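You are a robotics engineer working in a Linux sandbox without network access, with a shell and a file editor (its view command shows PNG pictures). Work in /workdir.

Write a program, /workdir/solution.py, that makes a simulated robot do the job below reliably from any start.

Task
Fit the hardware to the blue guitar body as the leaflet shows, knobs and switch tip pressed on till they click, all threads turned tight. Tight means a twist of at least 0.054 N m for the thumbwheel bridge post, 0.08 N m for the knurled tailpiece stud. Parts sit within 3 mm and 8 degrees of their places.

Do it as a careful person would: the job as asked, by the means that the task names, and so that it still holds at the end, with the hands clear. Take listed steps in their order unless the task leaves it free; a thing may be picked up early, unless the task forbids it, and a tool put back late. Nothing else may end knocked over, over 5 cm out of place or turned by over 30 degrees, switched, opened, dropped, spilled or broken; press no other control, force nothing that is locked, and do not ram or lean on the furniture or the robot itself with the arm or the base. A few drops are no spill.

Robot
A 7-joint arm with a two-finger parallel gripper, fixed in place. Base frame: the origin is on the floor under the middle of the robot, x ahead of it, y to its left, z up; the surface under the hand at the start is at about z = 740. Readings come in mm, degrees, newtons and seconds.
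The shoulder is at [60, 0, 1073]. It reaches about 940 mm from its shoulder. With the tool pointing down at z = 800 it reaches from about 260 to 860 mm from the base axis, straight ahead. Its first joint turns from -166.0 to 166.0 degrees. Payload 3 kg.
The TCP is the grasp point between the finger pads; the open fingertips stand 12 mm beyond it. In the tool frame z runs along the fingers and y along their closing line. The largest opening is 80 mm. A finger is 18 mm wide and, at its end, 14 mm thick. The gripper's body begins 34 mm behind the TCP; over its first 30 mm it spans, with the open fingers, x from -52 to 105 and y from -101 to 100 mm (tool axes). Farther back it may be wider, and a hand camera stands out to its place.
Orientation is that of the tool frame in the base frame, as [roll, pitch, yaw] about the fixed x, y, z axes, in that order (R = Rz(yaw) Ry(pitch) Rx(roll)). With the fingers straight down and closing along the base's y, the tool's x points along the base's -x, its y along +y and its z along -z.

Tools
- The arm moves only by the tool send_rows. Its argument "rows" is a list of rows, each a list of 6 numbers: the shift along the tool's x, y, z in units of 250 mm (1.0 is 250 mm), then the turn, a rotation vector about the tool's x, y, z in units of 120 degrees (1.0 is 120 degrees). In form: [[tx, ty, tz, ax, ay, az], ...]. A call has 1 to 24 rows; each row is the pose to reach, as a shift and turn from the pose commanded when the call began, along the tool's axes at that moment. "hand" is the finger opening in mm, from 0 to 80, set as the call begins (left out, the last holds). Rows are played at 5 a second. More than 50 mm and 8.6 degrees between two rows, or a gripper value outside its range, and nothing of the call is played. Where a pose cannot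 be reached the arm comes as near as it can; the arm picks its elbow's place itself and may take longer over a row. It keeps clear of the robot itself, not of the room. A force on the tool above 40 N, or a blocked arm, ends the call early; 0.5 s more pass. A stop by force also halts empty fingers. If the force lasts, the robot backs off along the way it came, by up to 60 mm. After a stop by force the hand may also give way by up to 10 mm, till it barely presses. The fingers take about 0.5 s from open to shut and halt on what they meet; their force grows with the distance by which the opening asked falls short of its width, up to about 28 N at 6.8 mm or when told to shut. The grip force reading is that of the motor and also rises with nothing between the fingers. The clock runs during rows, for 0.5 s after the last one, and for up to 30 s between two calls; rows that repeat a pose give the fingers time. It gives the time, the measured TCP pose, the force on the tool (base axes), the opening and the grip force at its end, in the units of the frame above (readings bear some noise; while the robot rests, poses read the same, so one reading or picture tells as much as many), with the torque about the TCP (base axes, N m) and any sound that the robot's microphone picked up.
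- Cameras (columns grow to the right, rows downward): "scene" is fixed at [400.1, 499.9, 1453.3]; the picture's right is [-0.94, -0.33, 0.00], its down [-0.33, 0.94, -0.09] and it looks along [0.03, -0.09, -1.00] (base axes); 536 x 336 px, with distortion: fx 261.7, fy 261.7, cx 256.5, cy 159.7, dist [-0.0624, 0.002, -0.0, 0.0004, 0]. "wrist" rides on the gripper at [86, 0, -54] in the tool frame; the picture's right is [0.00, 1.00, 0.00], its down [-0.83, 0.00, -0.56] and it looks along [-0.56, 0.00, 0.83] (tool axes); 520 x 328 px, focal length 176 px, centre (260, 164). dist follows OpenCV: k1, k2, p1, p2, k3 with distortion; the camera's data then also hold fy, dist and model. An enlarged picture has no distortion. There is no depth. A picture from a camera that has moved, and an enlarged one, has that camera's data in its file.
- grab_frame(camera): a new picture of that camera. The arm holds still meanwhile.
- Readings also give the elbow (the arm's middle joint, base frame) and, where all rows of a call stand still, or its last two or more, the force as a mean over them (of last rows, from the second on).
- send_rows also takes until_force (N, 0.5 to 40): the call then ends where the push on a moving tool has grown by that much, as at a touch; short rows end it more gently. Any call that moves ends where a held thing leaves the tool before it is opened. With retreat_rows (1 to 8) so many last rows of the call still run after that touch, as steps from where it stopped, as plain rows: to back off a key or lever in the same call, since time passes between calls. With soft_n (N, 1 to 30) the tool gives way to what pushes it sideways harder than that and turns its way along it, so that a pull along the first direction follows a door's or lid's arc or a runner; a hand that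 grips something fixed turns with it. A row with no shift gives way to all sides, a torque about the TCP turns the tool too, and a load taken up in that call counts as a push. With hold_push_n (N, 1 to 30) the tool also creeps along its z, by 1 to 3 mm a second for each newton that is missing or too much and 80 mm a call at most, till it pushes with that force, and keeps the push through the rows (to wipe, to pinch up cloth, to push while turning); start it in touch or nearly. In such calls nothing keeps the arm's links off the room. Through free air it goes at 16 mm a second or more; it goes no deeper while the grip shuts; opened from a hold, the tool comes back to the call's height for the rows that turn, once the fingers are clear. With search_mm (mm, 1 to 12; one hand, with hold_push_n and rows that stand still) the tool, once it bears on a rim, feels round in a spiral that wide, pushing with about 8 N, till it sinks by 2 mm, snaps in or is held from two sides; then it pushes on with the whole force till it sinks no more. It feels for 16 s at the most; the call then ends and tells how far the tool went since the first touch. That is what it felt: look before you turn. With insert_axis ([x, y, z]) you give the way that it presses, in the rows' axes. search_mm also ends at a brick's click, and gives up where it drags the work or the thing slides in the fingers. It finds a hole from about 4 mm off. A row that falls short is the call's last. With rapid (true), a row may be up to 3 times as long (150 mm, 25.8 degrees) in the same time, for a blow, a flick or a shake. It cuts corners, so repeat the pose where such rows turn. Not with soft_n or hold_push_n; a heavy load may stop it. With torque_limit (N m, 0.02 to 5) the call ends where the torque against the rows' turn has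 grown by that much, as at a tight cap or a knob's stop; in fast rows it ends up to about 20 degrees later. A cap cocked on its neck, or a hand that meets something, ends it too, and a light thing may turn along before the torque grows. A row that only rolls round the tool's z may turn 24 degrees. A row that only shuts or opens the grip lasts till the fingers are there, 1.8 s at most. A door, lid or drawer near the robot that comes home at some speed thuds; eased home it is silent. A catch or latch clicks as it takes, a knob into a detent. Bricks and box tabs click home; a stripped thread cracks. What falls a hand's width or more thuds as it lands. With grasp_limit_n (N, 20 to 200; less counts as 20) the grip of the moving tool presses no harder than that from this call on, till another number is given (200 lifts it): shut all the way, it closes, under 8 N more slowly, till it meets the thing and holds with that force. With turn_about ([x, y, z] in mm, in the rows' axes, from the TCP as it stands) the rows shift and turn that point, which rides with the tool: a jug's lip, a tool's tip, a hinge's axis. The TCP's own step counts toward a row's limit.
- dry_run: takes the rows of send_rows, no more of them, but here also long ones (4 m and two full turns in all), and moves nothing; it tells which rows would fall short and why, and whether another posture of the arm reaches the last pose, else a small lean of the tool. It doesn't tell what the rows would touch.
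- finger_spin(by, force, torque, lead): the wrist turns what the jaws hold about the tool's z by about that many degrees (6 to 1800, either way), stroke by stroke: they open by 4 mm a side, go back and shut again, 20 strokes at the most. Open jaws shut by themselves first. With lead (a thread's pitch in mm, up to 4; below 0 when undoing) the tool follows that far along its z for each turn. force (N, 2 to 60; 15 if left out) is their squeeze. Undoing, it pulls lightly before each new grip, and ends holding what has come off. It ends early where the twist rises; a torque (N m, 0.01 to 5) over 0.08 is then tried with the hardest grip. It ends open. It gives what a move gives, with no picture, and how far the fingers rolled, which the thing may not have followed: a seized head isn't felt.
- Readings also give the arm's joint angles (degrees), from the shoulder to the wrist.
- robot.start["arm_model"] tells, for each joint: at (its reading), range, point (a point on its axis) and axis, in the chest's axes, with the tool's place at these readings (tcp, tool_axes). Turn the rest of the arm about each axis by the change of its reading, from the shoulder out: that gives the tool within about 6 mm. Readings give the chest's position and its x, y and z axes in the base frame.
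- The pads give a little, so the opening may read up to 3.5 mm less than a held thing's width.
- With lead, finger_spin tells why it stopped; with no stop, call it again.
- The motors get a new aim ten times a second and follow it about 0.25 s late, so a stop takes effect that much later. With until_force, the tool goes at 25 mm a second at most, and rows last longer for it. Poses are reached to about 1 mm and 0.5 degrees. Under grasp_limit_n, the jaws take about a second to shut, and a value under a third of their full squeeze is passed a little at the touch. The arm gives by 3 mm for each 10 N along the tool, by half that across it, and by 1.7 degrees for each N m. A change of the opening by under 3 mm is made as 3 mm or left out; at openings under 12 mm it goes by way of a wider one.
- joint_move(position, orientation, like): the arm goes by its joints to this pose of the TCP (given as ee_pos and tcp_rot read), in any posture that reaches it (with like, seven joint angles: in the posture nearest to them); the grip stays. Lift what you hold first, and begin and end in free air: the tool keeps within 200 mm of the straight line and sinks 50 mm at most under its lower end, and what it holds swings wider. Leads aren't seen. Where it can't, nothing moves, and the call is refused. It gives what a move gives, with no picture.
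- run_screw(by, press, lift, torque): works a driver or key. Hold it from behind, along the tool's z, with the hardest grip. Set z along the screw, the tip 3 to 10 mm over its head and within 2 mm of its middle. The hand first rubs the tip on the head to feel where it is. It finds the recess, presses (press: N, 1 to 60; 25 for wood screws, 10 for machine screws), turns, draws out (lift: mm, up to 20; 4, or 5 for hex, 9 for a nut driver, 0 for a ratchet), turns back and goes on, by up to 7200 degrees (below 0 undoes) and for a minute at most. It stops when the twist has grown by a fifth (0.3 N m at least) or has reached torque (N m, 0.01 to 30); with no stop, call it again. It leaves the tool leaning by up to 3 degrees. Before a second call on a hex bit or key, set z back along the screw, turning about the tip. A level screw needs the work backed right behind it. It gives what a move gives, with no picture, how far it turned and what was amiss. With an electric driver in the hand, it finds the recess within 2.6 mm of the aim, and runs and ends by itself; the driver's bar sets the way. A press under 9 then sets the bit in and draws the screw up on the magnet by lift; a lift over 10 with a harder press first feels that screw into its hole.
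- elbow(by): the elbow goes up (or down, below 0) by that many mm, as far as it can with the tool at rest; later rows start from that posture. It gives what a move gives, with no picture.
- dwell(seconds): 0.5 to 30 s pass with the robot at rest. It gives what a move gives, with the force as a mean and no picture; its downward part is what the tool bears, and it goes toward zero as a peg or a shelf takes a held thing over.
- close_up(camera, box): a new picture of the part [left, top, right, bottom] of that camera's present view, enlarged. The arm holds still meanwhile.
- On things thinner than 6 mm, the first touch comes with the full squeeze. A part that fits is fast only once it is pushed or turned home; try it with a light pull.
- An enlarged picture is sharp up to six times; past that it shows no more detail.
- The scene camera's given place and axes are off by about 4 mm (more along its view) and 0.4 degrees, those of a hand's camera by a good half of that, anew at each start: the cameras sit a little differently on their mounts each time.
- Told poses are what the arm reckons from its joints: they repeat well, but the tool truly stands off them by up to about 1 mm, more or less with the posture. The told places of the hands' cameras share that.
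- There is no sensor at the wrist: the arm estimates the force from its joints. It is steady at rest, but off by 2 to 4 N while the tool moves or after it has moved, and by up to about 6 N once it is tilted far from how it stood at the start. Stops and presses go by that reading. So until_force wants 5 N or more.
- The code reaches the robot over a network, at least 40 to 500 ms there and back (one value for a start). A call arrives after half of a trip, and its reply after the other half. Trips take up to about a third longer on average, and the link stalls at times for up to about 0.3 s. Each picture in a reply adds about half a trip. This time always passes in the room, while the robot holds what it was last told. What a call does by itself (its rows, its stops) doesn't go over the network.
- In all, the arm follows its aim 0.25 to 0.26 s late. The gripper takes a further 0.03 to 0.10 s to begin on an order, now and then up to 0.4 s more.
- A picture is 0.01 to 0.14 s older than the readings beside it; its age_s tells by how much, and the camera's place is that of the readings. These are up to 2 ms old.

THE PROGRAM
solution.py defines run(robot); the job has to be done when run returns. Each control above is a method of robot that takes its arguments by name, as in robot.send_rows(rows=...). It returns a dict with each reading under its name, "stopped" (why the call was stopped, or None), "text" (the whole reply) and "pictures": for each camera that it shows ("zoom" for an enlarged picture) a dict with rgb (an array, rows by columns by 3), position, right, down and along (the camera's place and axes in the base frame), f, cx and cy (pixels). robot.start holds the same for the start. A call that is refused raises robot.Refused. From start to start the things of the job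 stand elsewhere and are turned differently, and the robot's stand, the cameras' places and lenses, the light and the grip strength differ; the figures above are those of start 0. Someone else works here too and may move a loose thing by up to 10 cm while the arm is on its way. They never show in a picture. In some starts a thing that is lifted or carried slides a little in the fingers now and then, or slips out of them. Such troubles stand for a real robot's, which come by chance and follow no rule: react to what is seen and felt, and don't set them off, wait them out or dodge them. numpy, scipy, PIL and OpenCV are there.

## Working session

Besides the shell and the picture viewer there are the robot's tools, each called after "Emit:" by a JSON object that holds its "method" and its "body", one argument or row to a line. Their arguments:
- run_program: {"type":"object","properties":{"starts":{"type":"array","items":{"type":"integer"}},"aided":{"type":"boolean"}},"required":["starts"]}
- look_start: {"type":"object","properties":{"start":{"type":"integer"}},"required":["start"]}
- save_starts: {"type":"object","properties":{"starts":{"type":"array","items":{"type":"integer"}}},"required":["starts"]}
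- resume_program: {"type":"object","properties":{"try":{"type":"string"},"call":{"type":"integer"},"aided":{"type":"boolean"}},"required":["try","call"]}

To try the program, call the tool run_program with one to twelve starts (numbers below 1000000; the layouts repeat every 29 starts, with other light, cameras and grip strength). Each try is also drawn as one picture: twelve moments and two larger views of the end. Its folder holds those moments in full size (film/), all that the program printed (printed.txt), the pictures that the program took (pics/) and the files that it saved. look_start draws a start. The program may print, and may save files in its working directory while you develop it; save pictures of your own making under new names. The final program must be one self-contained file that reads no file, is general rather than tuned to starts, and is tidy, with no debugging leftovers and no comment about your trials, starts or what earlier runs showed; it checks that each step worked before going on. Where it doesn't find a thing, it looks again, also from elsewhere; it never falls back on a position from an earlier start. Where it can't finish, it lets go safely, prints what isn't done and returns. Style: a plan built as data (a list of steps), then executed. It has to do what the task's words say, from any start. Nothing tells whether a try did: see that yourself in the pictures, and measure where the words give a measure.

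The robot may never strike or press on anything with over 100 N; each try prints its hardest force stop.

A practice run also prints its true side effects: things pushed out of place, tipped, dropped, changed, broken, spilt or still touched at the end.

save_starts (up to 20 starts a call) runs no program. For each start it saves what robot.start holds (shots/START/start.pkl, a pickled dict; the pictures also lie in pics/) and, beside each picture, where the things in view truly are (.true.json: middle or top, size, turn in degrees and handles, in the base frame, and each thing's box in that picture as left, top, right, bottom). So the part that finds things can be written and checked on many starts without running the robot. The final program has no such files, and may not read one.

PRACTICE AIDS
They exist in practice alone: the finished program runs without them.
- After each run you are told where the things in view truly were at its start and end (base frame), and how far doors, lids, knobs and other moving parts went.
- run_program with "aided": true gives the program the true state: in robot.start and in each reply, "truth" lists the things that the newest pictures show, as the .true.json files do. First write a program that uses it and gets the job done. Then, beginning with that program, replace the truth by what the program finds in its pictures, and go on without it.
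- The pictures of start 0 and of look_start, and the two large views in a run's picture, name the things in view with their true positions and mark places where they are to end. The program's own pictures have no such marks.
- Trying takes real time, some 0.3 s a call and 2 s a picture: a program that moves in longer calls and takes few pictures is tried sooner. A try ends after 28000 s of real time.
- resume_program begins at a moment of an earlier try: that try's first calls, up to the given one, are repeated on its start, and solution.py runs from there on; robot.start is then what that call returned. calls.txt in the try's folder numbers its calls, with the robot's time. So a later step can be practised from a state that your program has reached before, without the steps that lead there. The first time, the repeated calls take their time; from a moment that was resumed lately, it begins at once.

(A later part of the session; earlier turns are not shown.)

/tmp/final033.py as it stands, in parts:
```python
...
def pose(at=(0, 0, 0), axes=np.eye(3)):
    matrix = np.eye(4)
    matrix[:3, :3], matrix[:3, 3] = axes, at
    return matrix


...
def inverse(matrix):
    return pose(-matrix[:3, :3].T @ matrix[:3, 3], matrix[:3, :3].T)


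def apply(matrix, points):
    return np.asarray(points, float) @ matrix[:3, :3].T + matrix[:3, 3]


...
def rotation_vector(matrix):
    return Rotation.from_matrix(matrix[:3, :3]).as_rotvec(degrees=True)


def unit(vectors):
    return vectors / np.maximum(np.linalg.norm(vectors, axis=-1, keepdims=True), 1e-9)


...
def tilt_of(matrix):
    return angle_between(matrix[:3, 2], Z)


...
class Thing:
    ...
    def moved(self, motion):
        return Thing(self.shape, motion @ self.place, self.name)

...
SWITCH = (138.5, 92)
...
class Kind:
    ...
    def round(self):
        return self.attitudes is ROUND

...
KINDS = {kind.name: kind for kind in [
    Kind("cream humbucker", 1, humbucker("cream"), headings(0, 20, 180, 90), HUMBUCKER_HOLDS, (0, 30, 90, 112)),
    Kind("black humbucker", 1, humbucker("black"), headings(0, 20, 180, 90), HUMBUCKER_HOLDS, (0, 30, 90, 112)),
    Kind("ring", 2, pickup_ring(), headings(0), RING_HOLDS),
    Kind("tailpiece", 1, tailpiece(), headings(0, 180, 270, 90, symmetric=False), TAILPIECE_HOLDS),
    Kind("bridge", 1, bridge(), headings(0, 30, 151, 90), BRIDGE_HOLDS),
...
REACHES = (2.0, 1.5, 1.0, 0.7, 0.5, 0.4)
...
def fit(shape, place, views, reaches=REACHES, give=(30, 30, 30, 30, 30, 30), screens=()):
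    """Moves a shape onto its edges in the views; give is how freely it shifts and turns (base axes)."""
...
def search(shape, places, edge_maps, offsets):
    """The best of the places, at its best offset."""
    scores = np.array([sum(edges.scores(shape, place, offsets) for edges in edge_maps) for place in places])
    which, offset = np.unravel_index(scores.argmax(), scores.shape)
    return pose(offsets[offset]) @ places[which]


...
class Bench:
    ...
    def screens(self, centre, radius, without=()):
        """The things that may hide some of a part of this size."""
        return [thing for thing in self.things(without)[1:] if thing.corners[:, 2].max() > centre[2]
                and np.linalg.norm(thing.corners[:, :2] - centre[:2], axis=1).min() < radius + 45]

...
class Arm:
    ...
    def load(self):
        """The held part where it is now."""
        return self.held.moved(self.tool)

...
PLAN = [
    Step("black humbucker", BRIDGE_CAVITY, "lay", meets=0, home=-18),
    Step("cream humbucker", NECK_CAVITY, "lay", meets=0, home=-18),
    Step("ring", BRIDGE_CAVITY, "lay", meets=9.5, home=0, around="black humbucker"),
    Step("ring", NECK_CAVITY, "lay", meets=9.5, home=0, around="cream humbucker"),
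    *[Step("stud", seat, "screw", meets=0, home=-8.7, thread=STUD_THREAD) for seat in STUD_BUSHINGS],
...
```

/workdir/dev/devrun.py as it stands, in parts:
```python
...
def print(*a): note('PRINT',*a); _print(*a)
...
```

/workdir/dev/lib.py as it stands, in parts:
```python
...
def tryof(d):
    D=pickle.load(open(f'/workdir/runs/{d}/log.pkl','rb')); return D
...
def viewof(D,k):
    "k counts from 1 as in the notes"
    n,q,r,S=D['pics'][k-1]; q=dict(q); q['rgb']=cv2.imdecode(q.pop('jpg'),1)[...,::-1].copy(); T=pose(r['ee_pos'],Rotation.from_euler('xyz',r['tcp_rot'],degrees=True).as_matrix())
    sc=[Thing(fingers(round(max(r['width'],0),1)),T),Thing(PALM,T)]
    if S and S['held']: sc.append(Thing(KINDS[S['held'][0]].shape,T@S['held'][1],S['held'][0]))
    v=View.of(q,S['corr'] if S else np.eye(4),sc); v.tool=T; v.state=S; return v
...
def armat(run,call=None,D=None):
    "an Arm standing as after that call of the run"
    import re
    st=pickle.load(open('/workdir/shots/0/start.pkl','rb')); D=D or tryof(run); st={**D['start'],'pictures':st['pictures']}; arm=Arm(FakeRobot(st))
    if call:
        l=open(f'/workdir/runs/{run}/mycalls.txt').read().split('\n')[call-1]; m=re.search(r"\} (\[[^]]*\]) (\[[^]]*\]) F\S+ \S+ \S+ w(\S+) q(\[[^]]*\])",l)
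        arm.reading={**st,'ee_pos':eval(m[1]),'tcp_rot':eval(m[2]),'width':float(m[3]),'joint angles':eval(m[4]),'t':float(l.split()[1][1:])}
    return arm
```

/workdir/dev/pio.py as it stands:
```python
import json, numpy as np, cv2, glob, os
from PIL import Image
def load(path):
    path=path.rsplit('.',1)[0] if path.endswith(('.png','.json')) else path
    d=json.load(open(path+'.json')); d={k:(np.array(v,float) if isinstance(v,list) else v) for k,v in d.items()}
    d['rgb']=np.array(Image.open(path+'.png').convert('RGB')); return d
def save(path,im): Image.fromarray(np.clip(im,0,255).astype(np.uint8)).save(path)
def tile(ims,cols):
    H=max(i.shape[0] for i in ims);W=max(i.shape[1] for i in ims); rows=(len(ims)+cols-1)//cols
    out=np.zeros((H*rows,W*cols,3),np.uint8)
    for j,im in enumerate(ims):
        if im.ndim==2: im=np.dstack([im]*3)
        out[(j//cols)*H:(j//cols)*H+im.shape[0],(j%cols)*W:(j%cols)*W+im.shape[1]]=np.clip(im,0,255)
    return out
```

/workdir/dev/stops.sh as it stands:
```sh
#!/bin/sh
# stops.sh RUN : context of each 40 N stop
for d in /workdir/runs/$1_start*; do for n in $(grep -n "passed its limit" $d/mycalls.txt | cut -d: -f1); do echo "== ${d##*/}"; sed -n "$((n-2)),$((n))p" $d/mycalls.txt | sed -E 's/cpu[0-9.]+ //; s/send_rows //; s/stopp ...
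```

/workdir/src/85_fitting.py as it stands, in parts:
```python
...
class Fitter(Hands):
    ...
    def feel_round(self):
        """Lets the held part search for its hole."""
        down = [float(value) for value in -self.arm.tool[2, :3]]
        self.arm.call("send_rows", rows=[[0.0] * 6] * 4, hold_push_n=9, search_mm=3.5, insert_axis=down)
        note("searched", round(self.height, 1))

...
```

Emit:
{"method": "run_program", "body": {
  "starts": [242,367,274]
}}

```text
start 242: the program ran to its end; ended at 1044 s after 607 calls; force stops 1, the hardest at 40 N; side effects: none; picture: runs/036_start242/film.png
truly, at the start (base frame, mm): blue guitar body middle [359.0, -359.0, 771.0], turned -135.0 degrees; cream humbucker middle [-56.0, -535.0, 760.0], turned 138.0 degrees; pickup ring middle [199.0, -596.0, 752.0], turned 3.0 degrees; black humbucker middle [115.0, -642.0, 763.0], turned -141.0 degrees; pickup ring middle [144.0, -729.0, 750.0], turned -35.0 degrees; guitar bridge middle [610.0, -22.0, 753.0], turned 59.0 degrees; gold tailpiece middle [693.0, -111.0, 757.0], turned -49.0 degrees; switch washer middle [53.0, -484.0, 758.0], turned -135.0 degrees; thumbwheel bridge post middle [624.0, -253.0, 761.0], turned 98.0 degrees; knurled tailpiece stud middle [700.0, -202.0, 752.0], turned 161.0 degrees; thumbwheel bridge post middle [573.0, -143.0, 761.0], turned 117.0 degrees; knurled tailpiece stud middle [610.0, -217.0, 761.0], turned -42.0 degrees; gold volume knob middle [550.0, 28.0, 756.0], turned 46.0 degrees; black tone knob middle [528.0, -19.0, 756.0], turned 121.0 degrees; gold volume knob middle [481.0, -105.0, 756.0], turned -102.0 degrees; black tone knob middle [661.0, -97.0, 756.0], turned -164.0 degrees
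truly, at the end (base frame, mm): blue guitar body middle [359.0, -359.0, 771.0], turned -135.0 degrees; cream humbucker middle [-56.0, -535.0, 760.0], turned 138.0 degrees; pickup ring middle [199.0, -596.0, 752.0], turned 3.0 degrees; black humbucker middle [115.0, -642.0, 763.0], turned -141.0 degrees; pickup ring middle [144.0, -729.0, 750.0], turned -35.0 degrees; guitar bridge middle [611.0, -22.0, 753.0], turned 58.0 degrees; gold tailpiece middle [694.0, -111.0, 757.0], turned -49.0 degrees; switch washer middle [327.0, -523.0, 785.0], turned -112.0 degrees; thumbwheel bridge post middle [625.0, -253.0, 761.0], turned 98.0 degrees; knurled tailpiece stud middle [700.0, -202.0, 752.0], turned 161.0 degrees; thumbwheel bridge post middle [573.0, -143.0, 761.0], turned 117.0 degrees; knurled tailpiece stud middle [610.0, -217.0, 761.0], turned -42.0 degrees; gold volume knob middle [319.0, -224.0, 793.0], turned 6.0 degrees; black tone knob middle [373.0, -175.0, 793.0], turned 87.0 degrees; gold volume knob middle [335.0, -270.0, 793.0], turned -149.0 degrees; black tone knob middle [385.0, -219.0, 793.0], turned 165.0 degrees
Trouble: the tip does not sit as it should.
The tip is not where it was.
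Trouble: there is no way to grip the tip.
Trouble: there is no way to grip the tip.
Trouble: there is no way to grip the tip.
Trouble: there is no way to grip the tip.
Trouble: there is no way to grip the tip.
Trouble: there is no way to grip the tip.

start 367: the program ran to its end; ended at 464 s after 325 calls; force stops 0; side effects: none; picture: runs/036_start367/film.png
truly, at the start (base frame, mm): blue guitar body middle [391.0, 396.0, 771.0], turned -43.0 degrees; cream humbucker middle [567.0, 144.0, 763.0], turned -45.0 degrees; pickup ring middle [664.0, 248.0, 752.0], turned 125.0 degrees; black humbucker middle [633.0, 73.0, 763.0], turned -133.0 degrees; pickup ring middle [742.0, 182.0, 752.0], turned 166.0 degrees; guitar bridge middle [258.0, 676.0, 758.0], turned 100.0 degrees; gold tailpiece middle [103.0, 474.0, 755.0], turned -46.0 degrees; switch washer middle [520.0, 88.0, 758.0], turned -45.0 degrees; thumbwheel bridge post middle [94.0, 694.0, 749.0], turned 148.0 degrees; knurled tailpiece stud middle [221.0, 614.0, 761.0], turned 110.0 degrees; thumbwheel bridge post middle [196.0, 529.0, 747.0], turned 26.0 degrees; knurled tailpiece stud middle [154.0, 725.0, 761.0], turned -57.0 degrees; gold volume knob middle [6.0, 580.0, 756.0], turned -114.0 degrees; black tone knob middle [148.0, 653.0, 756.0], turned -74.0 degrees; gold volume knob middle [61.0, 624.0, 756.0], turned -78.0 degrees; black tone knob middle [74.0, 524.0, 756.0], turned -54.0 degrees
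truly, at the end (base frame, mm): blue guitar body middle [391.0, 396.0, 771.0], turned -43.0 degrees; cream humbucker middle [567.0, 144.0, 763.0], turned -45.0 degrees; pickup ring middle [664.0, 248.0, 752.0], turned 125.0 degrees; black humbucker middle [633.0, 73.0, 763.0], turned -133.0 degrees; pickup ring middle [742.0, 182.0, 752.0], turned 166.0 degrees; guitar bridge middle [258.0, 676.0, 758.0], turned 100.0 degrees; gold tailpiece middle [103.0, 474.0, 755.0], turned -46.0 degrees; switch washer middle [557.0, 369.0, 785.0], turned -27.0 degrees; thumbwheel bridge post middle [94.0, 694.0, 749.0], turned 148.0 degrees; knurled tailpiece stud middle [220.0, 614.0, 761.0], turned 110.0 degrees; thumbwheel bridge post middle [196.0, 529.0, 747.0], turned 26.0 degrees; knurled tailpiece stud middle [154.0, 725.0, 761.0], turned -57.0 degrees; gold volume knob middle [303.0, 370.0, 793.0], turned -149.0 degrees; black tone knob middle [207.0, 406.0, 793.0], turned -86.0 degrees; gold volume knob middle [257.0, 353.0, 793.0], turned -109.0 degrees; black tone knob middle [251.0, 419.0, 793.0], turned -82.0 degrees

start 274: the program ran to its end; ended at 495 s after 376 calls; force stops 0; side effects: none; picture: runs/036_start274/film.png
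truly, at the start (base frame, mm): blue guitar body middle [337.0, 354.0, 771.0], turned -43.0 degrees; cream humbucker middle [549.0, -52.0, 760.0], turned 136.0 degrees; pickup ring middle [532.0, 153.0, 752.0], turned 125.0 degrees; black humbucker middle [606.0, 23.0, 763.0], turned 21.0 degrees; pickup ring middle [653.0, 195.0, 752.0], turned -65.0 degrees; guitar bridge middle [148.0, 568.0, 755.0], turned -142.0 degrees; gold tailpiece middle [144.0, 709.0, 755.0], turned -45.0 degrees; switch washer middle [479.0, 43.0, 758.0], turned -46.0 degrees; thumbwheel bridge post middle [200.0, 664.0, 761.0], turned -118.0 degrees; knurled tailpiece stud middle [64.0, 503.0, 761.0], turned -1.0 degrees; thumbwheel bridge post middle [203.0, 715.0, 747.0], turned 22.0 degrees; knurled tailpiece stud middle [116.0, 438.0, 752.0], turned 169.0 degrees; gold volume knob middle [-9.0, 535.0, 756.0], turned 0.0 degrees; black tone knob middle [68.0, 658.0, 753.0], turned 63.0 degrees; gold volume knob middle [239.0, 626.0, 756.0], turned 138.0 degrees; black tone knob middle [111.0, 496.0, 756.0], turned -140.0 degrees
truly, at the end (base frame, mm): blue guitar body middle [337.0, 354.0, 771.0], turned -43.0 degrees; cream humbucker middle [549.0, -52.0, 760.0], turned 136.0 degrees; pickup ring middle [532.0, 153.0, 752.0], turned 125.0 degrees; black humbucker middle [606.0, 23.0, 763.0], turned 21.0 degrees; pickup ring middle [653.0, 195.0, 752.0], turned -65.0 degrees; guitar bridge middle [148.0, 568.0, 755.0], turned -142.0 degrees; gold tailpiece middle [144.0, 709.0, 755.0], turned -45.0 degrees; switch washer middle [503.0, 329.0, 785.0], turned -21.0 degrees; thumbwheel bridge post middle [200.0, 664.0, 761.0], turned -118.0 degrees; knurled tailpiece stud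 middle [64.0, 503.0, 761.0], turned -1.0 degrees; thumbwheel bridge post middle [203.0, 715.0, 747.0], turned 22.0 degrees; knurled tailpiece stud middle [116.0, 438.0, 752.0], turned 169.0 degrees; gold volume knob middle [203.0, 309.0, 793.0], turned -40.0 degrees; black tone knob middle [153.0, 360.0, 793.0], turned 130.0 degrees; gold volume knob middle [249.0, 326.0, 793.0], turned 122.0 degrees; black tone knob middle [196.0, 375.0, 793.0], turned -152.0 degrees
Trouble: the gold knob does not show under the fingers.
The gold knob is not where it was.
```

```bash
cd /workdir; for s in 367 274; do grep "lowered\|pressed\|heard\|confirm tip\|confirm .* knob" runs/036_start$s/notes.txt | cut -d' ' -f4- | cut -c1-50 | tr '\n' ';'; echo; done; awk '/STEP 15/{f=1} f' runs/036_start242/notes.txt | head -48 | cut -c1-170; sh dev/stops.sh 036
```

```text
lowered [0.1 -0] 3.3;lowered [0.1 0] 15.4;heard snap;pressed 9.2 True;confirm tip [0.1 0.2 -0.3] [2 0.3 0] 115 158;lowered [-0.2 0] 3.5;heard snap;pressed 2.3 True;confirm gold knob [0.1 0.1 0.8] [0.3 0.2 0] 343 52;lowered [-0.2 -0.1] 3.6;heard snap;pressed 2.4 True;confirm gold knob [0.3 -0.3 0.9] [-1.5 0.3 -0] 325;lowered [-0.7 -0.1] 3.4;heard snap;pressed 2.3 True;confirm black knob [-0.1 0.1 0.7] [-0.2 0.6 0] 342;lowered [0.3 0] 11.2;heard snap;pressed 2.4 True;confirm black knob [0.4 -0.1 -0.1] [-0.6 0.9 -0] 3;
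lowered [0.6 0.7] 2.2;lowered [-0.3 0.5] 16.9;heard snap;pressed 8 True;confirm tip [0.2 0 0.1] [0.6 -0.1 0] 122 158;lowered [-0.3 -0] 4;heard snap;pressed 2.4 True;confirm gold knob [-0.2 -0 0.8] [-0.1 0.1 0] 369 5;confirm gold knob [-0.4 3.3 -5.5] [0.1 -0.4 -0] 35;heard snap;lowered [0.3 -0] 2.7;pressed 2.8 True;confirm gold knob [-0.1 -0 1] [-0.1 0 0] 372 524;lowered [-0.5 0.2] 2.6;heard snap;pressed 1.4 True;confirm black knob [-0.1 -0.1 0.5] [1 -0.7 -0] 354;lowered [0.3 0.5] 3.5;heard snap;pressed 2.1 True;confirm black knob [-0.1 0.1 -0] [-0.1 -0 -0] 340 ;
#117 p28 t214 STEP 15 tip rss 302
#124 p30 t223 inspect tip ([237 -663.5 748.4] 0 [0.72 0.82 1.81])
#124 p30 t223 pick tip 0 w 10 (0 0 12) 24 cost 0.9 tool [-0 -0 -1] held [0 0 -1] [0 -0 22.4] park None
#129 p31 t230 glance [0 0.1 0] 66 77
#142 p33 t250 grip [-1.7 -0.2 -0.4] [0 1.6 0] (0.76 0.82)
#144 p34 t251 register [-0.01 0.26 0.32] 405 567
#147 p34 t258 lowered [1 0.1] 13.9
#148 p34 t261 pressed 12.9 False
#156 p34 t277 top pressed 1.1 False
#159 p34 t283 top pressed 0.9 False
#168 p36 t295 register [0.06 -0.32 -0.73] 472 642
#168 p36 t295 confirm tip [2.8 0.2 -4.8] [0.8 0 0] 30 149
#177 p38 t312 register [0.07 0.16 0.62] 456 604
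#177 p38 t312 confirm tip [-2.1 -0 -8.7] [-0.6 1.1 -0] 60 139
#184 p40 t322 register [0.06 -0.05 -0.13] 440 581
#184 p40 t322 confirm tip [-1 -3 -4.9] [0.8 -1.1 0] 32 141
#184 p40 t322 at carry_out < _carry2
#184 p40 t322 PRINT Trouble: the tip does not sit as it should.
#194 p42 t335 measured [360.7 -360.6 783.4] [1533 2136]
#194 p42 t335 STEP 15 tip rss 302
#201 p44 t343 inspect tip None
#201 p44 t343 PRINT The tip is not where it was.
#208 p46 t351 register [0.35 -0.16 1.2] 420 584
#208 p46 t351 confirm tip [-0 -2.9 -6.5] [0.6 -0.3 0] 45 147
#220 p49 t366 found tip [370 -565 747] 88 1.57
#227 p51 t375 inspect tip ([370.1 -564.2 745] 83 [1.06 0.61 1.65])
#227 p51 t375 at make_room < fetch < carry_out < _carry2
#227 p51 t375 PRINT Trouble: there is no way to grip the tip.
#237 p53 t393 measured [360.6 -360.7 783.6] [1518 2045]
#237 p53 t393 STEP 15 tip rss 302
#244 p55 t403 inspect tip ([370.1 -564.2 745.1] 83 [1.02 0.58 1.52])
#244 p55 t403 at make_room < fetch < carry_out < _carry2
#244 p55 t403 PRINT Trouble: there is no way to grip the tip.
#265 p60 t444 measured [360.3 -360.8 783.9] [1611 2004]
#303 p70 t493 found ring [143 -729 750] 9 1.86
#303 p70 t493 found ring [198 -596 752] 0 1.75
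#303 p70 t493 found cream humbucker [-56 -534 764] 23 1.35
#303 p70 t493 found black humbucker [114 -643 764] 6 1.24
#303 p70 t493 found tailpiece [693 -111 757] 13 1.13
#303 p70 t493 found bridge [610 -22 753] 39 1.01
#303 p70 t493 found gold knob [550 29 756] 0 1.74
#303 p70 t493 found gold knob [481 -105 756] 0 1.68
#303 p70 t493 found black knob [660 -97 756] 0 1.33
#303 p70 t493 found black knob [528 -19 755] 0 1.2
#303 p70 t493 found post [572 -142 762] 0 1.95
#303 p70 t493 found post [624 -253 761] 0 1.74
#303 p70 t493 found stud [609 -217 761] 5 1.61
#303 p70 t493 found stud [699 -201 752] 0 1.53
== 036_start242
#595 t1021.0 {'rows': 3, 'until_force': 9} [372.7, -175.5, 814.6] [-179.8, 0.3, -74.8] F[-0.6, 0.0, -1.2] w23.6 q[-20, 5, -8, 163, 5, 12, -138]  
#596 t1024.2 {'rows': 13, 'until_force': 6} [372.5, -174.7, 801.8] [-179.8, 0.3, -74.8] F[-1.7, -1.4, -1.4] w23.6 q[-21, 8, -7, 162, 8, 10, -140]  row 12
#597 t1026.6 {'rows': 11, 'until_force': 22} [372.5, -174.4, 800.5] [-179.7, 0.1, -74.8] F[-1.7, -1.9, -1.2] w23.6 q[-21, 8, -7, 162, 8, 9, -140] snap row 8
#592 p132 t1017 grip [0.5 -0.3 0.2] [-0.1 0.5 -0] (0.81 0.81)
#594 p133 t1019 register [0.13 -0.1 -0.21] 599 872
#596 p133 t1024 lowered [0.2 0.2] 3.1
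#597 p133 t1027 heard snap
#597 p133 t1027 pressed 1.8 True
```

```bash
cd /workdir; sed -n "143,160p" runs/036_start242/mycalls.txt | sed -E 's/cpu[0-9.]+ //; s/send_rows //' | cut -c1-175; cat dev/see.py; OMP_NUM_THREADS=1 python dev/see.py 036_start242 33 34 35 36 50 51
```

```text
#143 t251.4 dwell {'seconds': 0.5} [327.4, -524.3, 839.7] [-179.8, 0.2, -59.9] F[-2.6, -2.4, -0.2] w8.7 q[-64, 27, 1, 119, 0, 34, -183]  
#144 t251.4 close_up {} [327.4, -524.3, 839.7] [-179.8, 0.2, -59.9] F[-2.6, -2.4, -0.2] w8.7 q[-64, 27, 1, 119, 0, 34, -183]  
#145 t253.4 {'rows': 3, 'until_force': 9} [328.9, -525.6, 829.0] [179.7, 1.5, -59.9] F[-2.6, -2.8, -1.4] w8.7 q[-63, 29, 0, 117, -1, 36, -182]  
#146 t255.4 {'rows': 11, 'until_force': 6} [328.9, -525.6, 823.1] [180.0, 2.0, -59.9] F[-1.0, -1.8, -0.5] w8.7 q[-63, 30, 0, 117, -1, 36, -182]  stopped in row 6: the force on
#147 t257.7 {'rows': 8, 'until_force': 11} [329.5, -526.9, 820.9] [179.8, 1.7, -59.9] F[-1.3, -2.4, 2.7] w8.7 q[-63, 30, 0, 117, -1, 35, -182]  stopped in row 7: the force on 
#148 t261.4 {'rows': 14, 'until_force': 22} [329.9, -527.1, 819.9] [179.9, 1.5, -59.9] F[-1.5, -1.8, 3.8] w8.7 q[-64, 30, 1, 117, -1, 35, -182]  stopped in row 14: the force o
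#149 t263.4 {'rows': 1, 'hand': 16.0} [329.9, -527.1, 820.1] [179.9, 1.5, -59.9] F[-1.3, -2.7, -0.9] w16.0 q[-64, 30, 1, 117, -1, 35, -182]  
#150 t265.9 {'rows': 8, 'until_force': 12} [329.6, -526.2, 858.3] [179.9, 1.5, -59.9] F[0.1, -2.3, -1.0] w16.0 q[-64, 25, 1, 117, -1, 39, -182]  
#151 t266.9 {'rows': 1} [329.1, -526.4, 857.4] [179.9, 1.5, -59.9] F[0.0, -2.4, -1.2] w16.0 q[-64, 26, 1, 117, -1, 39, -182]  
#152 t268.2 joint_move {} [328.1, -523.5, 857.4] [-179.9, 0.0, -59.9] F[0.2, -2.5, -0.8] w16.0 q[-64, 25, 1, 119, 0, 36, -183]  
#153 t269.2 {'rows': 1} [327.6, -524.7, 836.5] [-179.9, 0.0, -59.9] F[-1.1, -2.8, -0.2] w16.0 q[-64, 27, 1, 119, -1, 34, -183]  
#154 t270.5 {'rows': 1, 'hand': 0.0} [327.6, -524.2, 836.0] [-179.9, 0.1, -59.9] F[-1.3, -2.5, -0.5] w0.0 q[-64, 27, 1, 119, -1, 34, -183]  
#155 t275.9 {'rows': 23, 'until_force': 24} [327.5, -524.4, 814.5] [-179.9, 0.0, -59.9] F[-3.5, 2.1, 10.6] w0.0 q[-64, 30, 1, 118, -1, 32, -183]  
#156 t277.1 {'rows': 1} [327.5, -524.3, 814.5] [-179.9, 0.1, -59.9] F[-1.7, -1.6, 0.3] w0.0 q[-64, 30, 1, 118, -1, 32, -183]  
#157 t278.3 {'rows': 2, 'until_force': 12} [327.6, -524.2, 822.3] [-179.9, 0.1, -59.9] F[-1.2, -1.8, -0.9] w0.0 q[-64, 29, 1, 118, -1, 32, -183]  
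#158 t281.5 {'rows': 12, 'until_force': 32} [327.8, -524.6, 814.4] [-179.9, 0.0, -59.9] F[-3.6, 1.6, 10.5] w0.0 q[-64, 30, 1, 118, -1, 32, -182]  
#159 t282.6 {'rows': 1} [327.0, -524.3, 814.3] [-179.9, 0.1, -59.9] F[-1.4, -1.8, 0.3] w0.0 q[-64, 30, 1, 118, -1, 32, -182]  
#160 t283.9 {'rows': 2, 'until_force': 12} [327.2, -523.9, 822.3] [-179.9, 0.1, -59.9] F[-1.0, -2.1, -0.4] w0.0 q[-64, 29, 1, 119, -1, 32, -182]  
# see.py RUN k k ...   (k+ : draw with the state of the next picture; k- raw)
exec(open('/workdir/dev/lib.py').read())
ims=[]
for a in sys.argv[1:]:
    if '_' in a: D=tryof(a); name=a; continue
    k=int(a.rstrip('+-')); v=viewof(D,k); S=D['pics'][min(k-1+a.count('+'),len(D['pics'])-1)][3]; im=v.rgb.copy()
    if S and not a.endswith('-'):
        b=benchof(S); sc=v.screens; T=b.things()[1:]
        for t in T:
            c,px,n,s=v.outline(t.shape,t.place,[u for u in T if u is not t and u.shape is not GUITAR_BODY])
            for p in px: cv2.circle(im,tuple(int(x) for x in np.round(p)),0,(255,0,0),-1)
        if len(sc)>2:
            v.screens=sc[:1]
            for p in v.outline(sc[2].shape,sc[2].place)[1]: cv2.circle(im,tuple(int(x) for x in np.round(p)),0,(0,255,0),-1)
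    cv2.putText(im,f'{name[-8:]} {a}',(5,18),0,.55,(255,255,0),2); ims.append(im)
save('/tmp/o.png',tile(ims,3))
```

View /tmp/o.png

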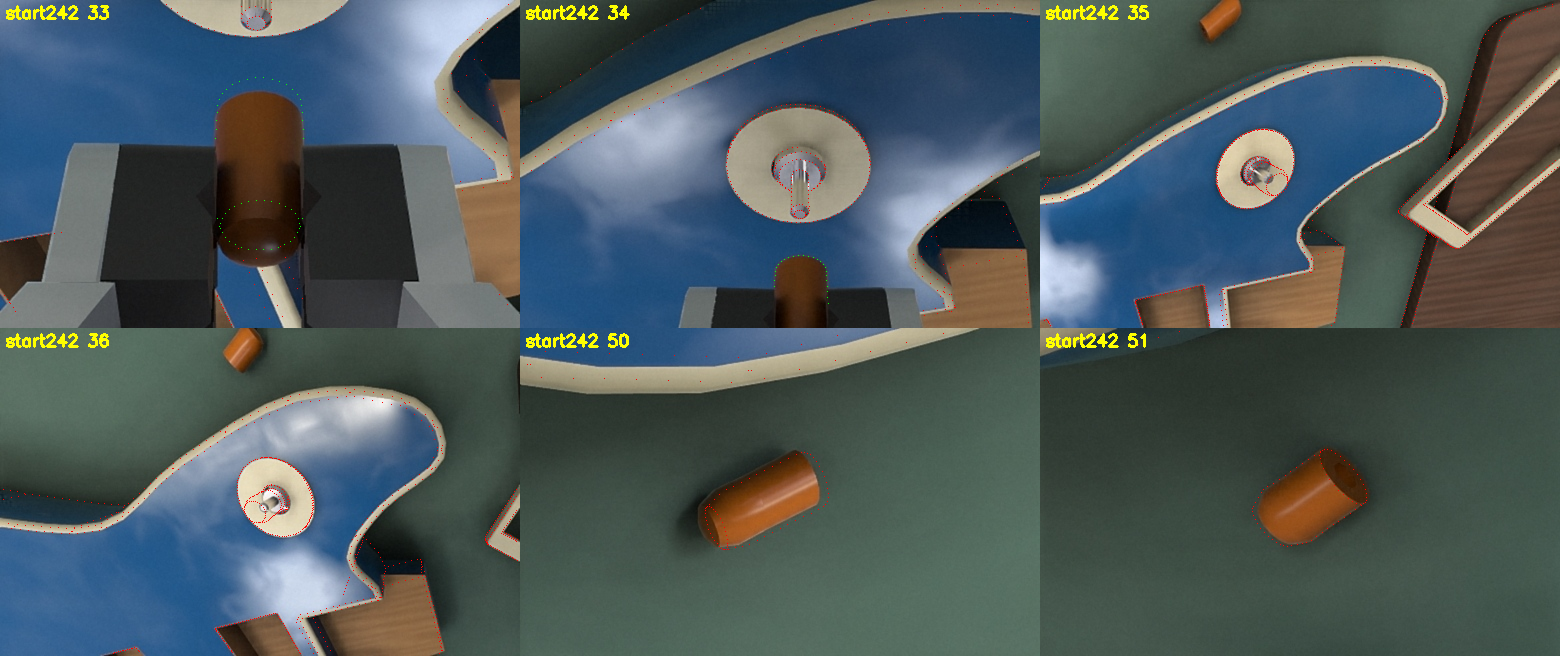

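```bash
cd /workdir; for d in runs/0{18,32,34,35,36}_start*; do echo "${d##*_} $(awk '/STEP 15/{f=1} /confirm tip/{if(f)exit} f' $d/notes.txt | grep "grip\|lowered\|searched\|pressed" | cut -d' ' -f4- | sed -E 's/\] \[.*\] \(.*//' | tr '\n' ';' | cut -c1-140)"; done; grep -c "top pressed" runs/0{18,32,34,35}_start*/notes.txt | grep -v ":0"; grep -h " grip \[" runs/0{32,34,35}_start*/notes.txt | sed -E 's/.*grip \[([^]]*)\] \[([^]]*)\].*/\1 \2/' | awk '{m=sqrt($1*$1+$3*$3); if(m>1.2) printf "(%s %s r%s) ", $1,$3,$5; n++} END{print n}'
```

```text
start11 grip [-1.3 0.1 -0.3;lowered [-0.6 0] 15.4;searched 13.7;pressed 6.7 True;
start12 grip [0.5 -0.1 0.1;lowered [0.1 0.1] 13.1;pressed 9.7 True;
start14 grip [-0.5 0 -0.2;lowered [-0.5 -0.3] 13.5;pressed 8.2 True;
start17 grip [0.6 -0.1 0.1;lowered [0.4 -0.1] 14;pressed 8.7 True;
start18 grip [0 0.2 0.1;lowered [-0.2 -0.2] 16.7;searched 14.3;pressed 9.4 True;
start4 grip [-0.3 -0 -0.1;lowered [-0.7 0.2] 10.9;pressed 8.1 True;
start7 grip [-0.7 -0.1 -0.2;lowered [-0.6 0.3] 10;pressed 10 True;
start9 grip [-0.7 0.1 -0.1;lowered [-0.4 -0.6] 13.5;pressed 8.4 True;
start49 grip [0.5 -0 0.2;lowered [0.5 -0.6] 14.8;pressed 8.7 True;
start50 grip [-1.8 0 -0.5;lowered [-1.3 -0.1] 8.9;pressed 8.9 True;
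start52 grip [-0.2 -0.1 0.1;lowered [-0.3 0.4] 12.8;pressed 7.4 True;
start53 grip [-0.6 0.1 -0.1;lowered [0.1 0] 14.7;pressed 8.3 True;
start55 
start56 grip [0.7 0 0.3;lowered [-0.3 0.1] 16.4;searched 12.7;pressed 7.8 True;
start119 grip [-0 0 0.1;lowered [0.1 0.1] 16.2;searched 14;pressed 9.1 True;
start150 grip [-1 -0.2 -0.1;lowered [-0.7 0.4] 11.3;pressed 8.7 True;
start180 grip [0.9 -0 0.2;lowered [0.6 0.2] 16;searched 14.1;pressed 9 True;
start29 grip [-0.9 -0 -0.3;lowered [-0.1 0] 13.5;pressed 7.9 True;
start59 grip [-0.8 0 -0.3;lowered [-0.5 -0] 12.2;pressed 8.1 True;
start89 grip [-1.2 0 -0.4;lowered [-0.5 -0.1] 13.2;pressed 7.8 True;
start211 grip [-0.4 0 -0;lowered [0.6 -0.2] 13.1;pressed 9.1 True;
start242 grip [-0.1 -0.1 -0;lowered [-0.6 -0.2] 10.6;pressed 10.6 True;
start274 
start305 grip [0.6 0.2 0.1;grip [0.4 0.2 0.1;grip [-0.1 0.2 -0.1;lowered [-0.2 -0.3] 15.6;searched 13.3;pressed 8.9 True;
start335 grip [-1.3 0 -0.4;lowered [-1.3 0.2] 13.2;pressed 7.3 True;
start367 grip [0.2 -0 0.1;lowered [-0.5 -0.4] 10.1;pressed 10.1 True;
start399 grip [-1.4 -0.1 -0.4;lowered [-0.6 0.3] 13.4;pressed 8.1 True;
start431 grip [-0.2 0 -0.2;lowered [-0.5 0] 13;pressed 7.8 True;
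start242 grip [-1.7 -0.2 -0.4;lowered [1 0.1] 13.9;pressed 12.9 False;top pressed 1.1 False;top pressed 0.9 False;
start274 grip [-1.4 -0 -0.3;lowered [-0.3 0.5] 16.9;searched 13.1;pressed 8 True;
start367 grip [-0.1 0 0;lowered [0.1 0] 15.4;searched 14.5;pressed 9.2 True;
(0.1 4.6 r-0.4) (0.4 2.4 r-0.8) (-1.8 -0.5 r1.6) (0.3 1.4 r-0.4) (0.2 3.4 r2.5) (-1.1 1.7 r-3.6) (-0.1 2.2 r-1.7) (0.2 1.9 r-0.1) (0.4 1.9 r-0.9) (-0.4 1.3 r-0.2) (-1 0.9 r-0.2) (-0.6 1.8 r-5.4) (1.6 0.5 r0.8) (-0.2 -3.1 r23.5) (0.1 4.1 r0) (0.1 1.7 r-0.2) (0.6 5.8 r-0.1) (-0.3 5.2 r-0.7) (-0.2 2.2 r-1.5) (-1.2 -0.2 r-1.2) (-0.3 1.2 r-0.4) (-0.1 5.2 r-0.2) (1.5 0.4 r-0.7) (-0 3.2 r-1.3) (1.4 0.3 r0.6) (-1.2 -0.4 r1.2) (0.1 2.5 r-1.3) (-0.3 -3.3 r6.1) (-1.6 -0.4 r-4) (0.2 5.4 r-3.3) (0.3 2.9 r-4.1) (0.4 2 r-0.3) (0.1 4.8 r-0.9) (1.4 0.5 r1) (-1.3 -0.4 r1.5) (0.4 2.3 r0.4) (-1.4 -0.4 r1) (0.1 2.7 r0.5) (1.1 -0.5 r-0.2) (0.4 6.5 r-0.5) (1.2 0.2 r-1.6) (2.1 0.1 r-1.2) 359
```

```bash
cd /workdir; cat > /tmp/t4.py <<'EOF'
exec(open('/workdir/dev/lib.py').read())
import re,os
rows=[]
for d in sorted(glob.glob('/workdir/runs/03[2456]_start*')):
    N=open(d+'/notes.txt').read().split('\n'); C=open(d+'/mycalls.txt').read().split('\n'); D=None; step=None
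    for l in N:
        w=l.split()
        if len(w)<4: continue
        if w[3]=='STEP': step=int(w[4])
        if w[3]=='pick': pk=l
        if w[3]=='grip': g=np.array(re.findall(r'\[([^]]*)\]',l)[0].split(),float); r=float(re.findall(r'\[([^]]*)\]',l)[1].split()[1])
        if w[3]=='pressed' and step==15:
            D=D or tryof(os.path.basename(d)); n=int(w[0][1:]); p=int(w[1][1:])
            S=D['pics'][p-1][3]; G=D['pics'][p][3]['guitar']
            m=re.search(r"\} (\[[^]]*\]) (\[[^]]*\])",C[n-1]); T=pose(eval(m[1]),Rotation.from_euler('xyz',eval(m[2]),degrees=True).as_matrix())
            H=S['held'][1]; seat=apply(inverse(T)@G,(*SWITCH,9))
            print(os.path.basename(d),'corr',g,r,'held',H[:3,3].round(1),'seat in tool',seat.round(1),'pitch',round(180-tilt_of(H)), pk[pk.index('pick')+8:pk.index('held')][:60])
EOF
OMP_NUM_THREADS=1 python /tmp/t4.py
```

```text
032_start49 corr [ 0.5 -0.   0.2] -0.1 held [ 0.4 -0.  15.5] seat in tool [ 0.  -0.2 15.2] pitch 0  0 w 10 (0 0 9) 24 cost 0 tool [0 0 -1] 
032_start50 corr [-1.8  0.  -0.5] 1.6 held [-1.   0.  22.4] seat in tool [ 0.3 -0.  22.3] pitch 2  0 w 10 (0 0 12) 24 cost 0.9 tool [0 0 -1] 
032_start52 corr [-0.2 -0.1  0.1] 8.3 held [ 1.4 -0.1 15.9] seat in tool [ 2.1 -0.1 14.2] pitch 8  5 w 10 (0 0 9) 24 cost 0 tool [-0.09 0 -1] 
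032_start53 corr [-0.6  0.1 -0.1] 0.6 held [ 0.6  0.1 14.7] seat in tool [ 0.8  0.  14. ] pitch 1  0 w 10 (0 0 9) 24 cost 0 tool [-0 -0 -1] 
032_start56 corr [0.7 0.  0.3] -0.3 held [ 0.8  0.  16.5] seat in tool [ 0.9  0.1 15.2] pitch 0  0 w 10 (0 0 9) 24 cost 0.4 tool [0 0 -1] 
034_start119 corr [-0.   0.   0.1] -0.1 held [-0.6  0.  14.9] seat in tool [-0.6 -0.2 15. ] pitch 0  0 w 10 (0 0 9) 24 cost 0 tool [-0 -0 -1] 
034_start150 corr [-1.  -0.2 -0.1] 0.7 held [-1.2 -0.2 14.1] seat in tool [-0.5  0.3 13.7] pitch 1  0 w 10 (0 0 9) 24 cost 0 tool [-0 0 -1] 
034_start180 corr [ 0.9 -0.   0.2] -0.1 held [ 0.7 -0.  14.5] seat in tool [-0.1  0.1 14.4] pitch 0  0 w 10 (0 0 9) 24 cost 0 tool [0 0 -1] 
034_start29 corr [-0.9 -0.  -0.3] 1.3 held [-0.1 -0.  22.4] seat in tool [ 0.5 -0.1 21.3] pitch 1  0 w 10 (0 0 12) 24 cost 0.9 tool [0 0 -1] 
034_start59 corr [-0.8  0.  -0.3] 1.3 held [-0.2  0.  22.9] seat in tool [ 0.3 -0.1 22. ] pitch 1  0 w 10 (0 0 12) 24 cost 0.9 tool [0 -0 -1] 
034_start89 corr [-1.2  0.  -0.4] 1.2 held [-1.7  0.  14.2] seat in tool [-1.  0. 13.] pitch 1  0 w 10 (0 0 9) 24 cost 0 tool [-0 0 -1] 
035_start211 corr [-0.4  0.  -0. ] 0.0 held [-0.4  0.  21.5] seat in tool [-0.8  0.  21.6] pitch 0  0 w 10 (0 0 12) 24 cost 0.9 tool [-0 0 -1] 
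035_start242 corr [-0.1 -0.1 -0. ] 0.4 held [ 0.1 -0.1 21.7] seat in tool [ 0.8 -0.4 23.2] pitch 0  0 w 10 (0 0 12) 24 cost 0.9 tool [-0 0 -1] 
035_start274 corr [ 0.1 -0.   0.1] 0.1 held [-0.4 -0.  15.5] seat in tool [-0.6  0.4 17.1] pitch 0  0 w 10 (0 0 9) 24 cost 0 tool [0 0 -1] 
035_start305 corr [-0.1  0.2 -0.1] 0.4 held [-0.3  0.2 15.2] seat in tool [-0.2 -0.2 15.1] pitch 0  0 w 10 (0 0 9) 24 cost 0 tool [-0 0 -1] 
035_start335 corr [-1.3  0.  -0.4] 1.5 held [-0.8  0.  13.9] seat in tool [ 0.5  0.2 12.1] pitch 1  0 w 10 (0 0 9) 24 cost 0 tool [0 0 -1] 
035_start367 corr [ 0.2 -0.   0.1] 0.7 held [-0.  -0.  14.6] seat in tool [ 0.4 -0.4 15.7] pitch 1  0 w 10 (0 0 9) 24 cost 0 tool [-0 0 -1] 
035_start399 corr [-1.4 -0.1 -0.4] 1.0 held [-0.8 -0.1 14.7] seat in tool [ 0.2  0.2 13.7] pitch 1  0 w 10 (0 0 9) 24 cost 0 tool [0 0 -1] 
035_start431 corr [-0.2  0.  -0.2] 1.5 held [ 0.2  0.  22.6] seat in tool [ 0.7 -0.1 21.4] pitch 1  0 w 10 (0 0 12) 24 cost 0.9 tool [-0 0 -1] 
036_start242 corr [-1.7 -0.2 -0.4] 1.6 held [-1.8 -0.2 22.8] seat in tool [-3.1  0.2 26.7] pitch 2  0 w 10 (0 0 12) 24 cost 0.9 tool [-0 -0 -1] 
036_start274 corr [-1.4 -0.  -0.3] 0.7 held [-0.8 -0.  15.7] seat in tool [-0.2  0.7 14.6] pitch 1  0 w 10 (0 0 9) 24 cost 0 tool [0 0 -1] 
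036_start367 corr [-0.1  0.   0. ] -0.5 held [-0.1  0.  14.4] seat in tool [-0.3  0.1 14.6] pitch 0  0 w 10 (0 0 9) 24 cost 0 tool [0 0 -1] 
```

```bash
cd /workdir; cat > /tmp/t4.py <<'EOF'
exec(open('/workdir/dev/lib.py').read())
import re,os
rows=[]
for d in sorted(glob.glob('/workdir/runs/03[2456]_start*')):
    N=open(d+'/notes.txt').read().split('\n'); C=open(d+'/mycalls.txt').read().split('\n'); D=tryof(os.path.basename(d)); step=None; grips=0
    for l in N:
        w=l.split()
        if len(w)<4: continue
        if w[3]=='STEP': step=PLAN[int(w[4])]
        if w[3]=='pick': grips=0; pn=int(w[0][1:])
        if w[3]=='glance': gl=np.array(re.findall(r'\[([^]]*)\]',l)[0].split(),float); gp=int(w[1][1:])
        if w[3]=='grip': grips+=1; g=np.array(re.findall(r'\[([^]]*)\]',l)[0].split(),float); r=float(re.findall(r'\[([^]]*)\]',l)[1].split()[1]); kp=int(w[1][1:])
        if grips==1 and (w[3] in('pressed','pull') or w[3]=='lowered' and step.part=='washer'):
            n=int(w[0][1:]); p=int(w[1][1:])
            if w[3]=='pull': n-=2
            S=D['pics'][p-1][3]; G=D['pics'][p][3]['guitar']
            if not S['held']: continue
            m=re.search(r"\} (\[[^]]*\]) (\[[^]]*\])",C[n-1]); T=pose(eval(m[1]),Rotation.from_euler('xyz',eval(m[2]),degrees=True).as_matrix())
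            H=S['held'][1]; H0=D['pics'][kp-1][3]['held'][1]
            e=[(inverse(G)@T@h)[:3,3]-(*step.seat,0) for h in (H0,H)]; ex=[(G[:3,:3]@(v*(1,1,0)))@unit(T[:3,0]*(1,1,0)) for v in e]
            rows.append(dict(run=os.path.basename(d),part=step.part,g=g,r=r,e0=ex[0],e1=ex[1],h=e[1][2],pitch=180-tilt_of(H),kp=kp,gp=gp,ey=(G[:3,:3]@(e[1]*(1,1,0)))@T[:3,1]))
pickle.dump(rows,open('/tmp/rows.pkl','wb'))
for k in ('stud','post','gold knob','black knob','washer','tip'):
    R=[q for q in rows if q['part']==k and q['pitch']<6 and abs(q['g'][2])<1]; c=np.array([q['g'][0] for q in R]); e0=np.array([q['e0'] for q in R]); e1=np.array([q['e1'] for q in R])
    print(k,len(R),'corr mean/sd',c.mean().round(2),c.std().round(2),'e0',e0.mean().round(2),e0.std().round(2),'e1',e1.mean().round(2),e1.std().round(2),'slope',np.polyfit(c,e1,1).round(2),'ey',np.std([q['ey'] for q in R]).round(2))
print([(q['g'][0],round(q['e1'],1),round(q['h'],1)) for q in rows if q['part']=='washer'].__repr__().replace('np.float64','').replace('(','').replace('),',' ').replace(')',';'))
EOF
OMP_NUM_THREADS=1 python /tmp/t4.py
```

```text
stud 39 corr mean/sd 0.08 0.41 e0 0.37 0.44 e1 0.52 0.44 slope [0.43 0.49] ey 0.42
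post 29 corr mean/sd 0.18 0.47 e0 0.17 0.5 e1 0.25 0.48 slope [0.29 0.19] ey 0.42
gold knob 39 corr mean/sd 0.02 0.37 e0 0.21 0.37 e1 0.27 0.38 slope [0.56 0.26] ey 0.22
black knob 38 corr mean/sd -0.03 0.38 e0 0.07 0.39 e1 0.06 0.41 slope [0.57 0.08] ey 0.25
washer 17 corr mean/sd 0.33 0.86 e0 -0.3 0.92 e1 0.02 0.43 slope [0.05 0.01] ey 0.26
tip 21 corr mean/sd -0.5 0.77 e0 0.13 0.75 e1 -0.28 0.68 slope [ 0.38 -0.09] ey 0.28
[0.4  0.2  0.1;  -0.6  -0.4  2.8;  0.2  -0.3  0.1;  0.4  -0.3  0.1;  1.6  0.7  5.2;  0.3  -0.1  2.2;  0.8  -0.6  1.8;  0.1  0.1  0.2;  -1.2  -0.0  1.1;  0.1  -0.5  2.4;  -0.0  -0.7  -0.6;  1.4  -0.3  6.3;  -0.4  -0.1  2.1;  0.1  -0.6  0.3;  -0.3  0.7  21.1;  -0.6  0.2  2.3;  0.4  0.6  4.6;  -0.6  -0.3  2.7;  0.7  0.5  2.6;  2.1  -0.5  1.8;  1.1  0.7  2.7;  -0.0  0.6  2.2;  0.3  0.1  3.3;;]
```

```bash
cd /workdir; cat > /tmp/t5.py <<'EOF'
exec(open('/workdir/dev/lib.py').read())
rows=pickle.load(open('/tmp/rows.pkl','rb')); G=[(1,.2,.4,.3,3,.3),(.5,.2,1,.3,3,.3),(.5,.2,.5,.3,3,.3),(1,.2,1,.3,3,.3),(.3,.2,.6,.3,1.5,.3),(.2,.2,.3,.3,1,.3),(9,9,9,3,9,3)]
last=None; out=collections.defaultdict(list)
for q in rows:
    if q['pitch']>6 or q['part']=='washer' and q['h']>4 or (q['run'],q['part'])==('036_start242','tip') and 0: continue
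    if q['run']!=last: D=tryof(q['run']); last=q['run']
    v=viewof(D,q['kp']); H0=v.state['held'][1]; v.camera=inverse(v.tool)@v.camera; v.screens=[v.screens[0].moved(inverse(v.tool))]; sh=KINDS[q['part']].shape
    if abs(q['g'][2])>1: continue
    P=[fit(sh,H0,[v],REACHES[1:],g) for g in G]
    e=[q['e0']+(p-H0)[0,3] for p in P]
    if q['part']=='tip': print(q['run'],round(q['e0'],1),np.round(e,1),(P[-1]-H0)[:3,3].round(1),rotation_vector(P[-1]@inverse(H0)).round(1))
    if (q['run'],q['part'])!=('036_start242','tip'): out[q['part']].append([q['e0'],*e])
for k,v in out.items(): print(k,len(v),np.sqrt(np.mean(np.square(v),0)).round(2))
EOF
OMP_NUM_THREADS=1 python /tmp/t5.py
```

```text
032_start49 -0.1 [-0.1 -0.2 -0.1 -0.3 -0.1 -0.1 -1.1] [-1.  -0.5  0.9] [0.4 1.2 0.1]
032_start50 0.2 [-1.   0.  -0.3 -0.3 -0.   0.2 -0.2] [-0.4 -0.1 -1.3] [-0.1  1.1  0. ]
032_start53 0.3 [-0.1  0.3  0.1 -0.   0.3  0.2 -0.9] [-1.2  0.6  0.6] [-0.8  1.9 -0.1]
032_start56 -0.7 [-0.2 -0.6 -0.5 -0.4 -0.6 -0.6 -1.2] [-0.5 -0.8  1.1] [0.5 0.9 0.1]
034_start119 0.1 [ 0.   0.   0.  -0.1  0.   0.1 -0.3] [-0.4  0.   0.4] [-0.3  0.4  0. ]
034_start150 0.1 [-0.8 -0.1 -0.3 -0.5 -0.  -0.  -0.9] [-1.  -0.  -0.2] [ 0.2  1.1 -0. ]
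034_start180 -0.0 [ 0.5  0.1  0.2  0.2  0.1  0.1 -0.8] [-0.8 -0.   1.5] [-0.2  1.6  0. ]
034_start29 -0.0 [-0.8 -0.1 -0.4 -0.3 -0.2 -0.1 -0.1] [-0.1 -0.3 -0.9] [-0.3  1.1 -0. ]
034_start59 0.1 [-0.6  0.  -0.2 -0.2  0.  -0.1 -0.3] [-0.4 -0.  -0.5] [-0.3  0.9  0. ]
034_start89 0.3 [-0.8  0.1 -0.2 -0.1  0.1  0.2 -0. ] [-0.3  0.4 -1.1] [-0.7  0.5 -0.1]
035_start211 0.8 [1.1 0.8 0.9 0.9 0.8 0.9 0.1] [-0.7 -0.3  1.2] [0.1 1.1 0. ]
035_start242 -0.6 [-0.5 -0.6 -0.5 -0.6 -0.6 -0.6 -0.4] [ 0.2 -0.7  0. ] [2.2 0.9 0. ]
035_start274 0.1 [-0.1  0.  -0.  -0.   0.   0.  -0.7] [-0.7  0.6  0.5] [-0.5  0.8 -0. ]
035_start305 -0.1 [-0.1 -0.  -0.1 -0.  -0.1 -0.1  0.3] [ 0.4 -0.3 -0.4] [0.3 0.1 0. ]
035_start335 -0.3 [-1.4 -0.4 -0.8 -0.6 -0.5 -0.4  1.5] [ 1.9 -0.3 -2.5] [1.3 1.2 0. ]
035_start367 -0.7 [-0.5 -0.6 -0.6 -0.6 -0.7 -0.7 -0.7] [ 0.1 -0.3  0.3] [0.4 1.4 0. ]
035_start399 0.2 [-0.7  0.  -0.2 -0.2  0.1  0.  -0.4] [-0.6 -0.2 -0.6] [ 0.1  0.6 -0. ]
035_start431 -0.6 [-0.5 -0.3 -0.4 -0.3 -0.5 -0.6  0.3] [ 0.9 -0.  -0.8] [-0.1  1.  -0.1]
036_start242 3.0 [1.4 2.6 2.2 2.2 2.6 2.9 2.3] [-0.6 -0.1 -1.4] [0.  0.8 0. ]
036_start274 0.7 [-0.6  0.4  0.2 -0.1  0.5  0.7 -0.9] [-1.5  0.5 -0.1] [-0.3  1.3 -0. ]
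036_start367 0.3 [0.6 0.4 0.4 0.5 0.4 0.4 0.5] [ 0.2 -0.   0.1] [ 1.2 -0.4 -0. ]
stud 39 [0.57 0.75 0.63 0.66 0.65 0.62 0.6  1.09]
post 29 [0.53 0.68 0.55 0.58 0.56 0.53 0.54 0.9 ]
gold knob 39 [0.42 0.48 0.37 0.4  0.37 0.4  0.42 0.38]
black knob 38 [0.4  0.4  0.31 0.34 0.3  0.35 0.38 0.32]
tip 20 [0.41 0.66 0.35 0.4  0.38 0.38 0.4  0.7 ]
washer 14 [0.92 0.45 0.75 0.6  0.52 0.79 0.82 0.7 ]
```

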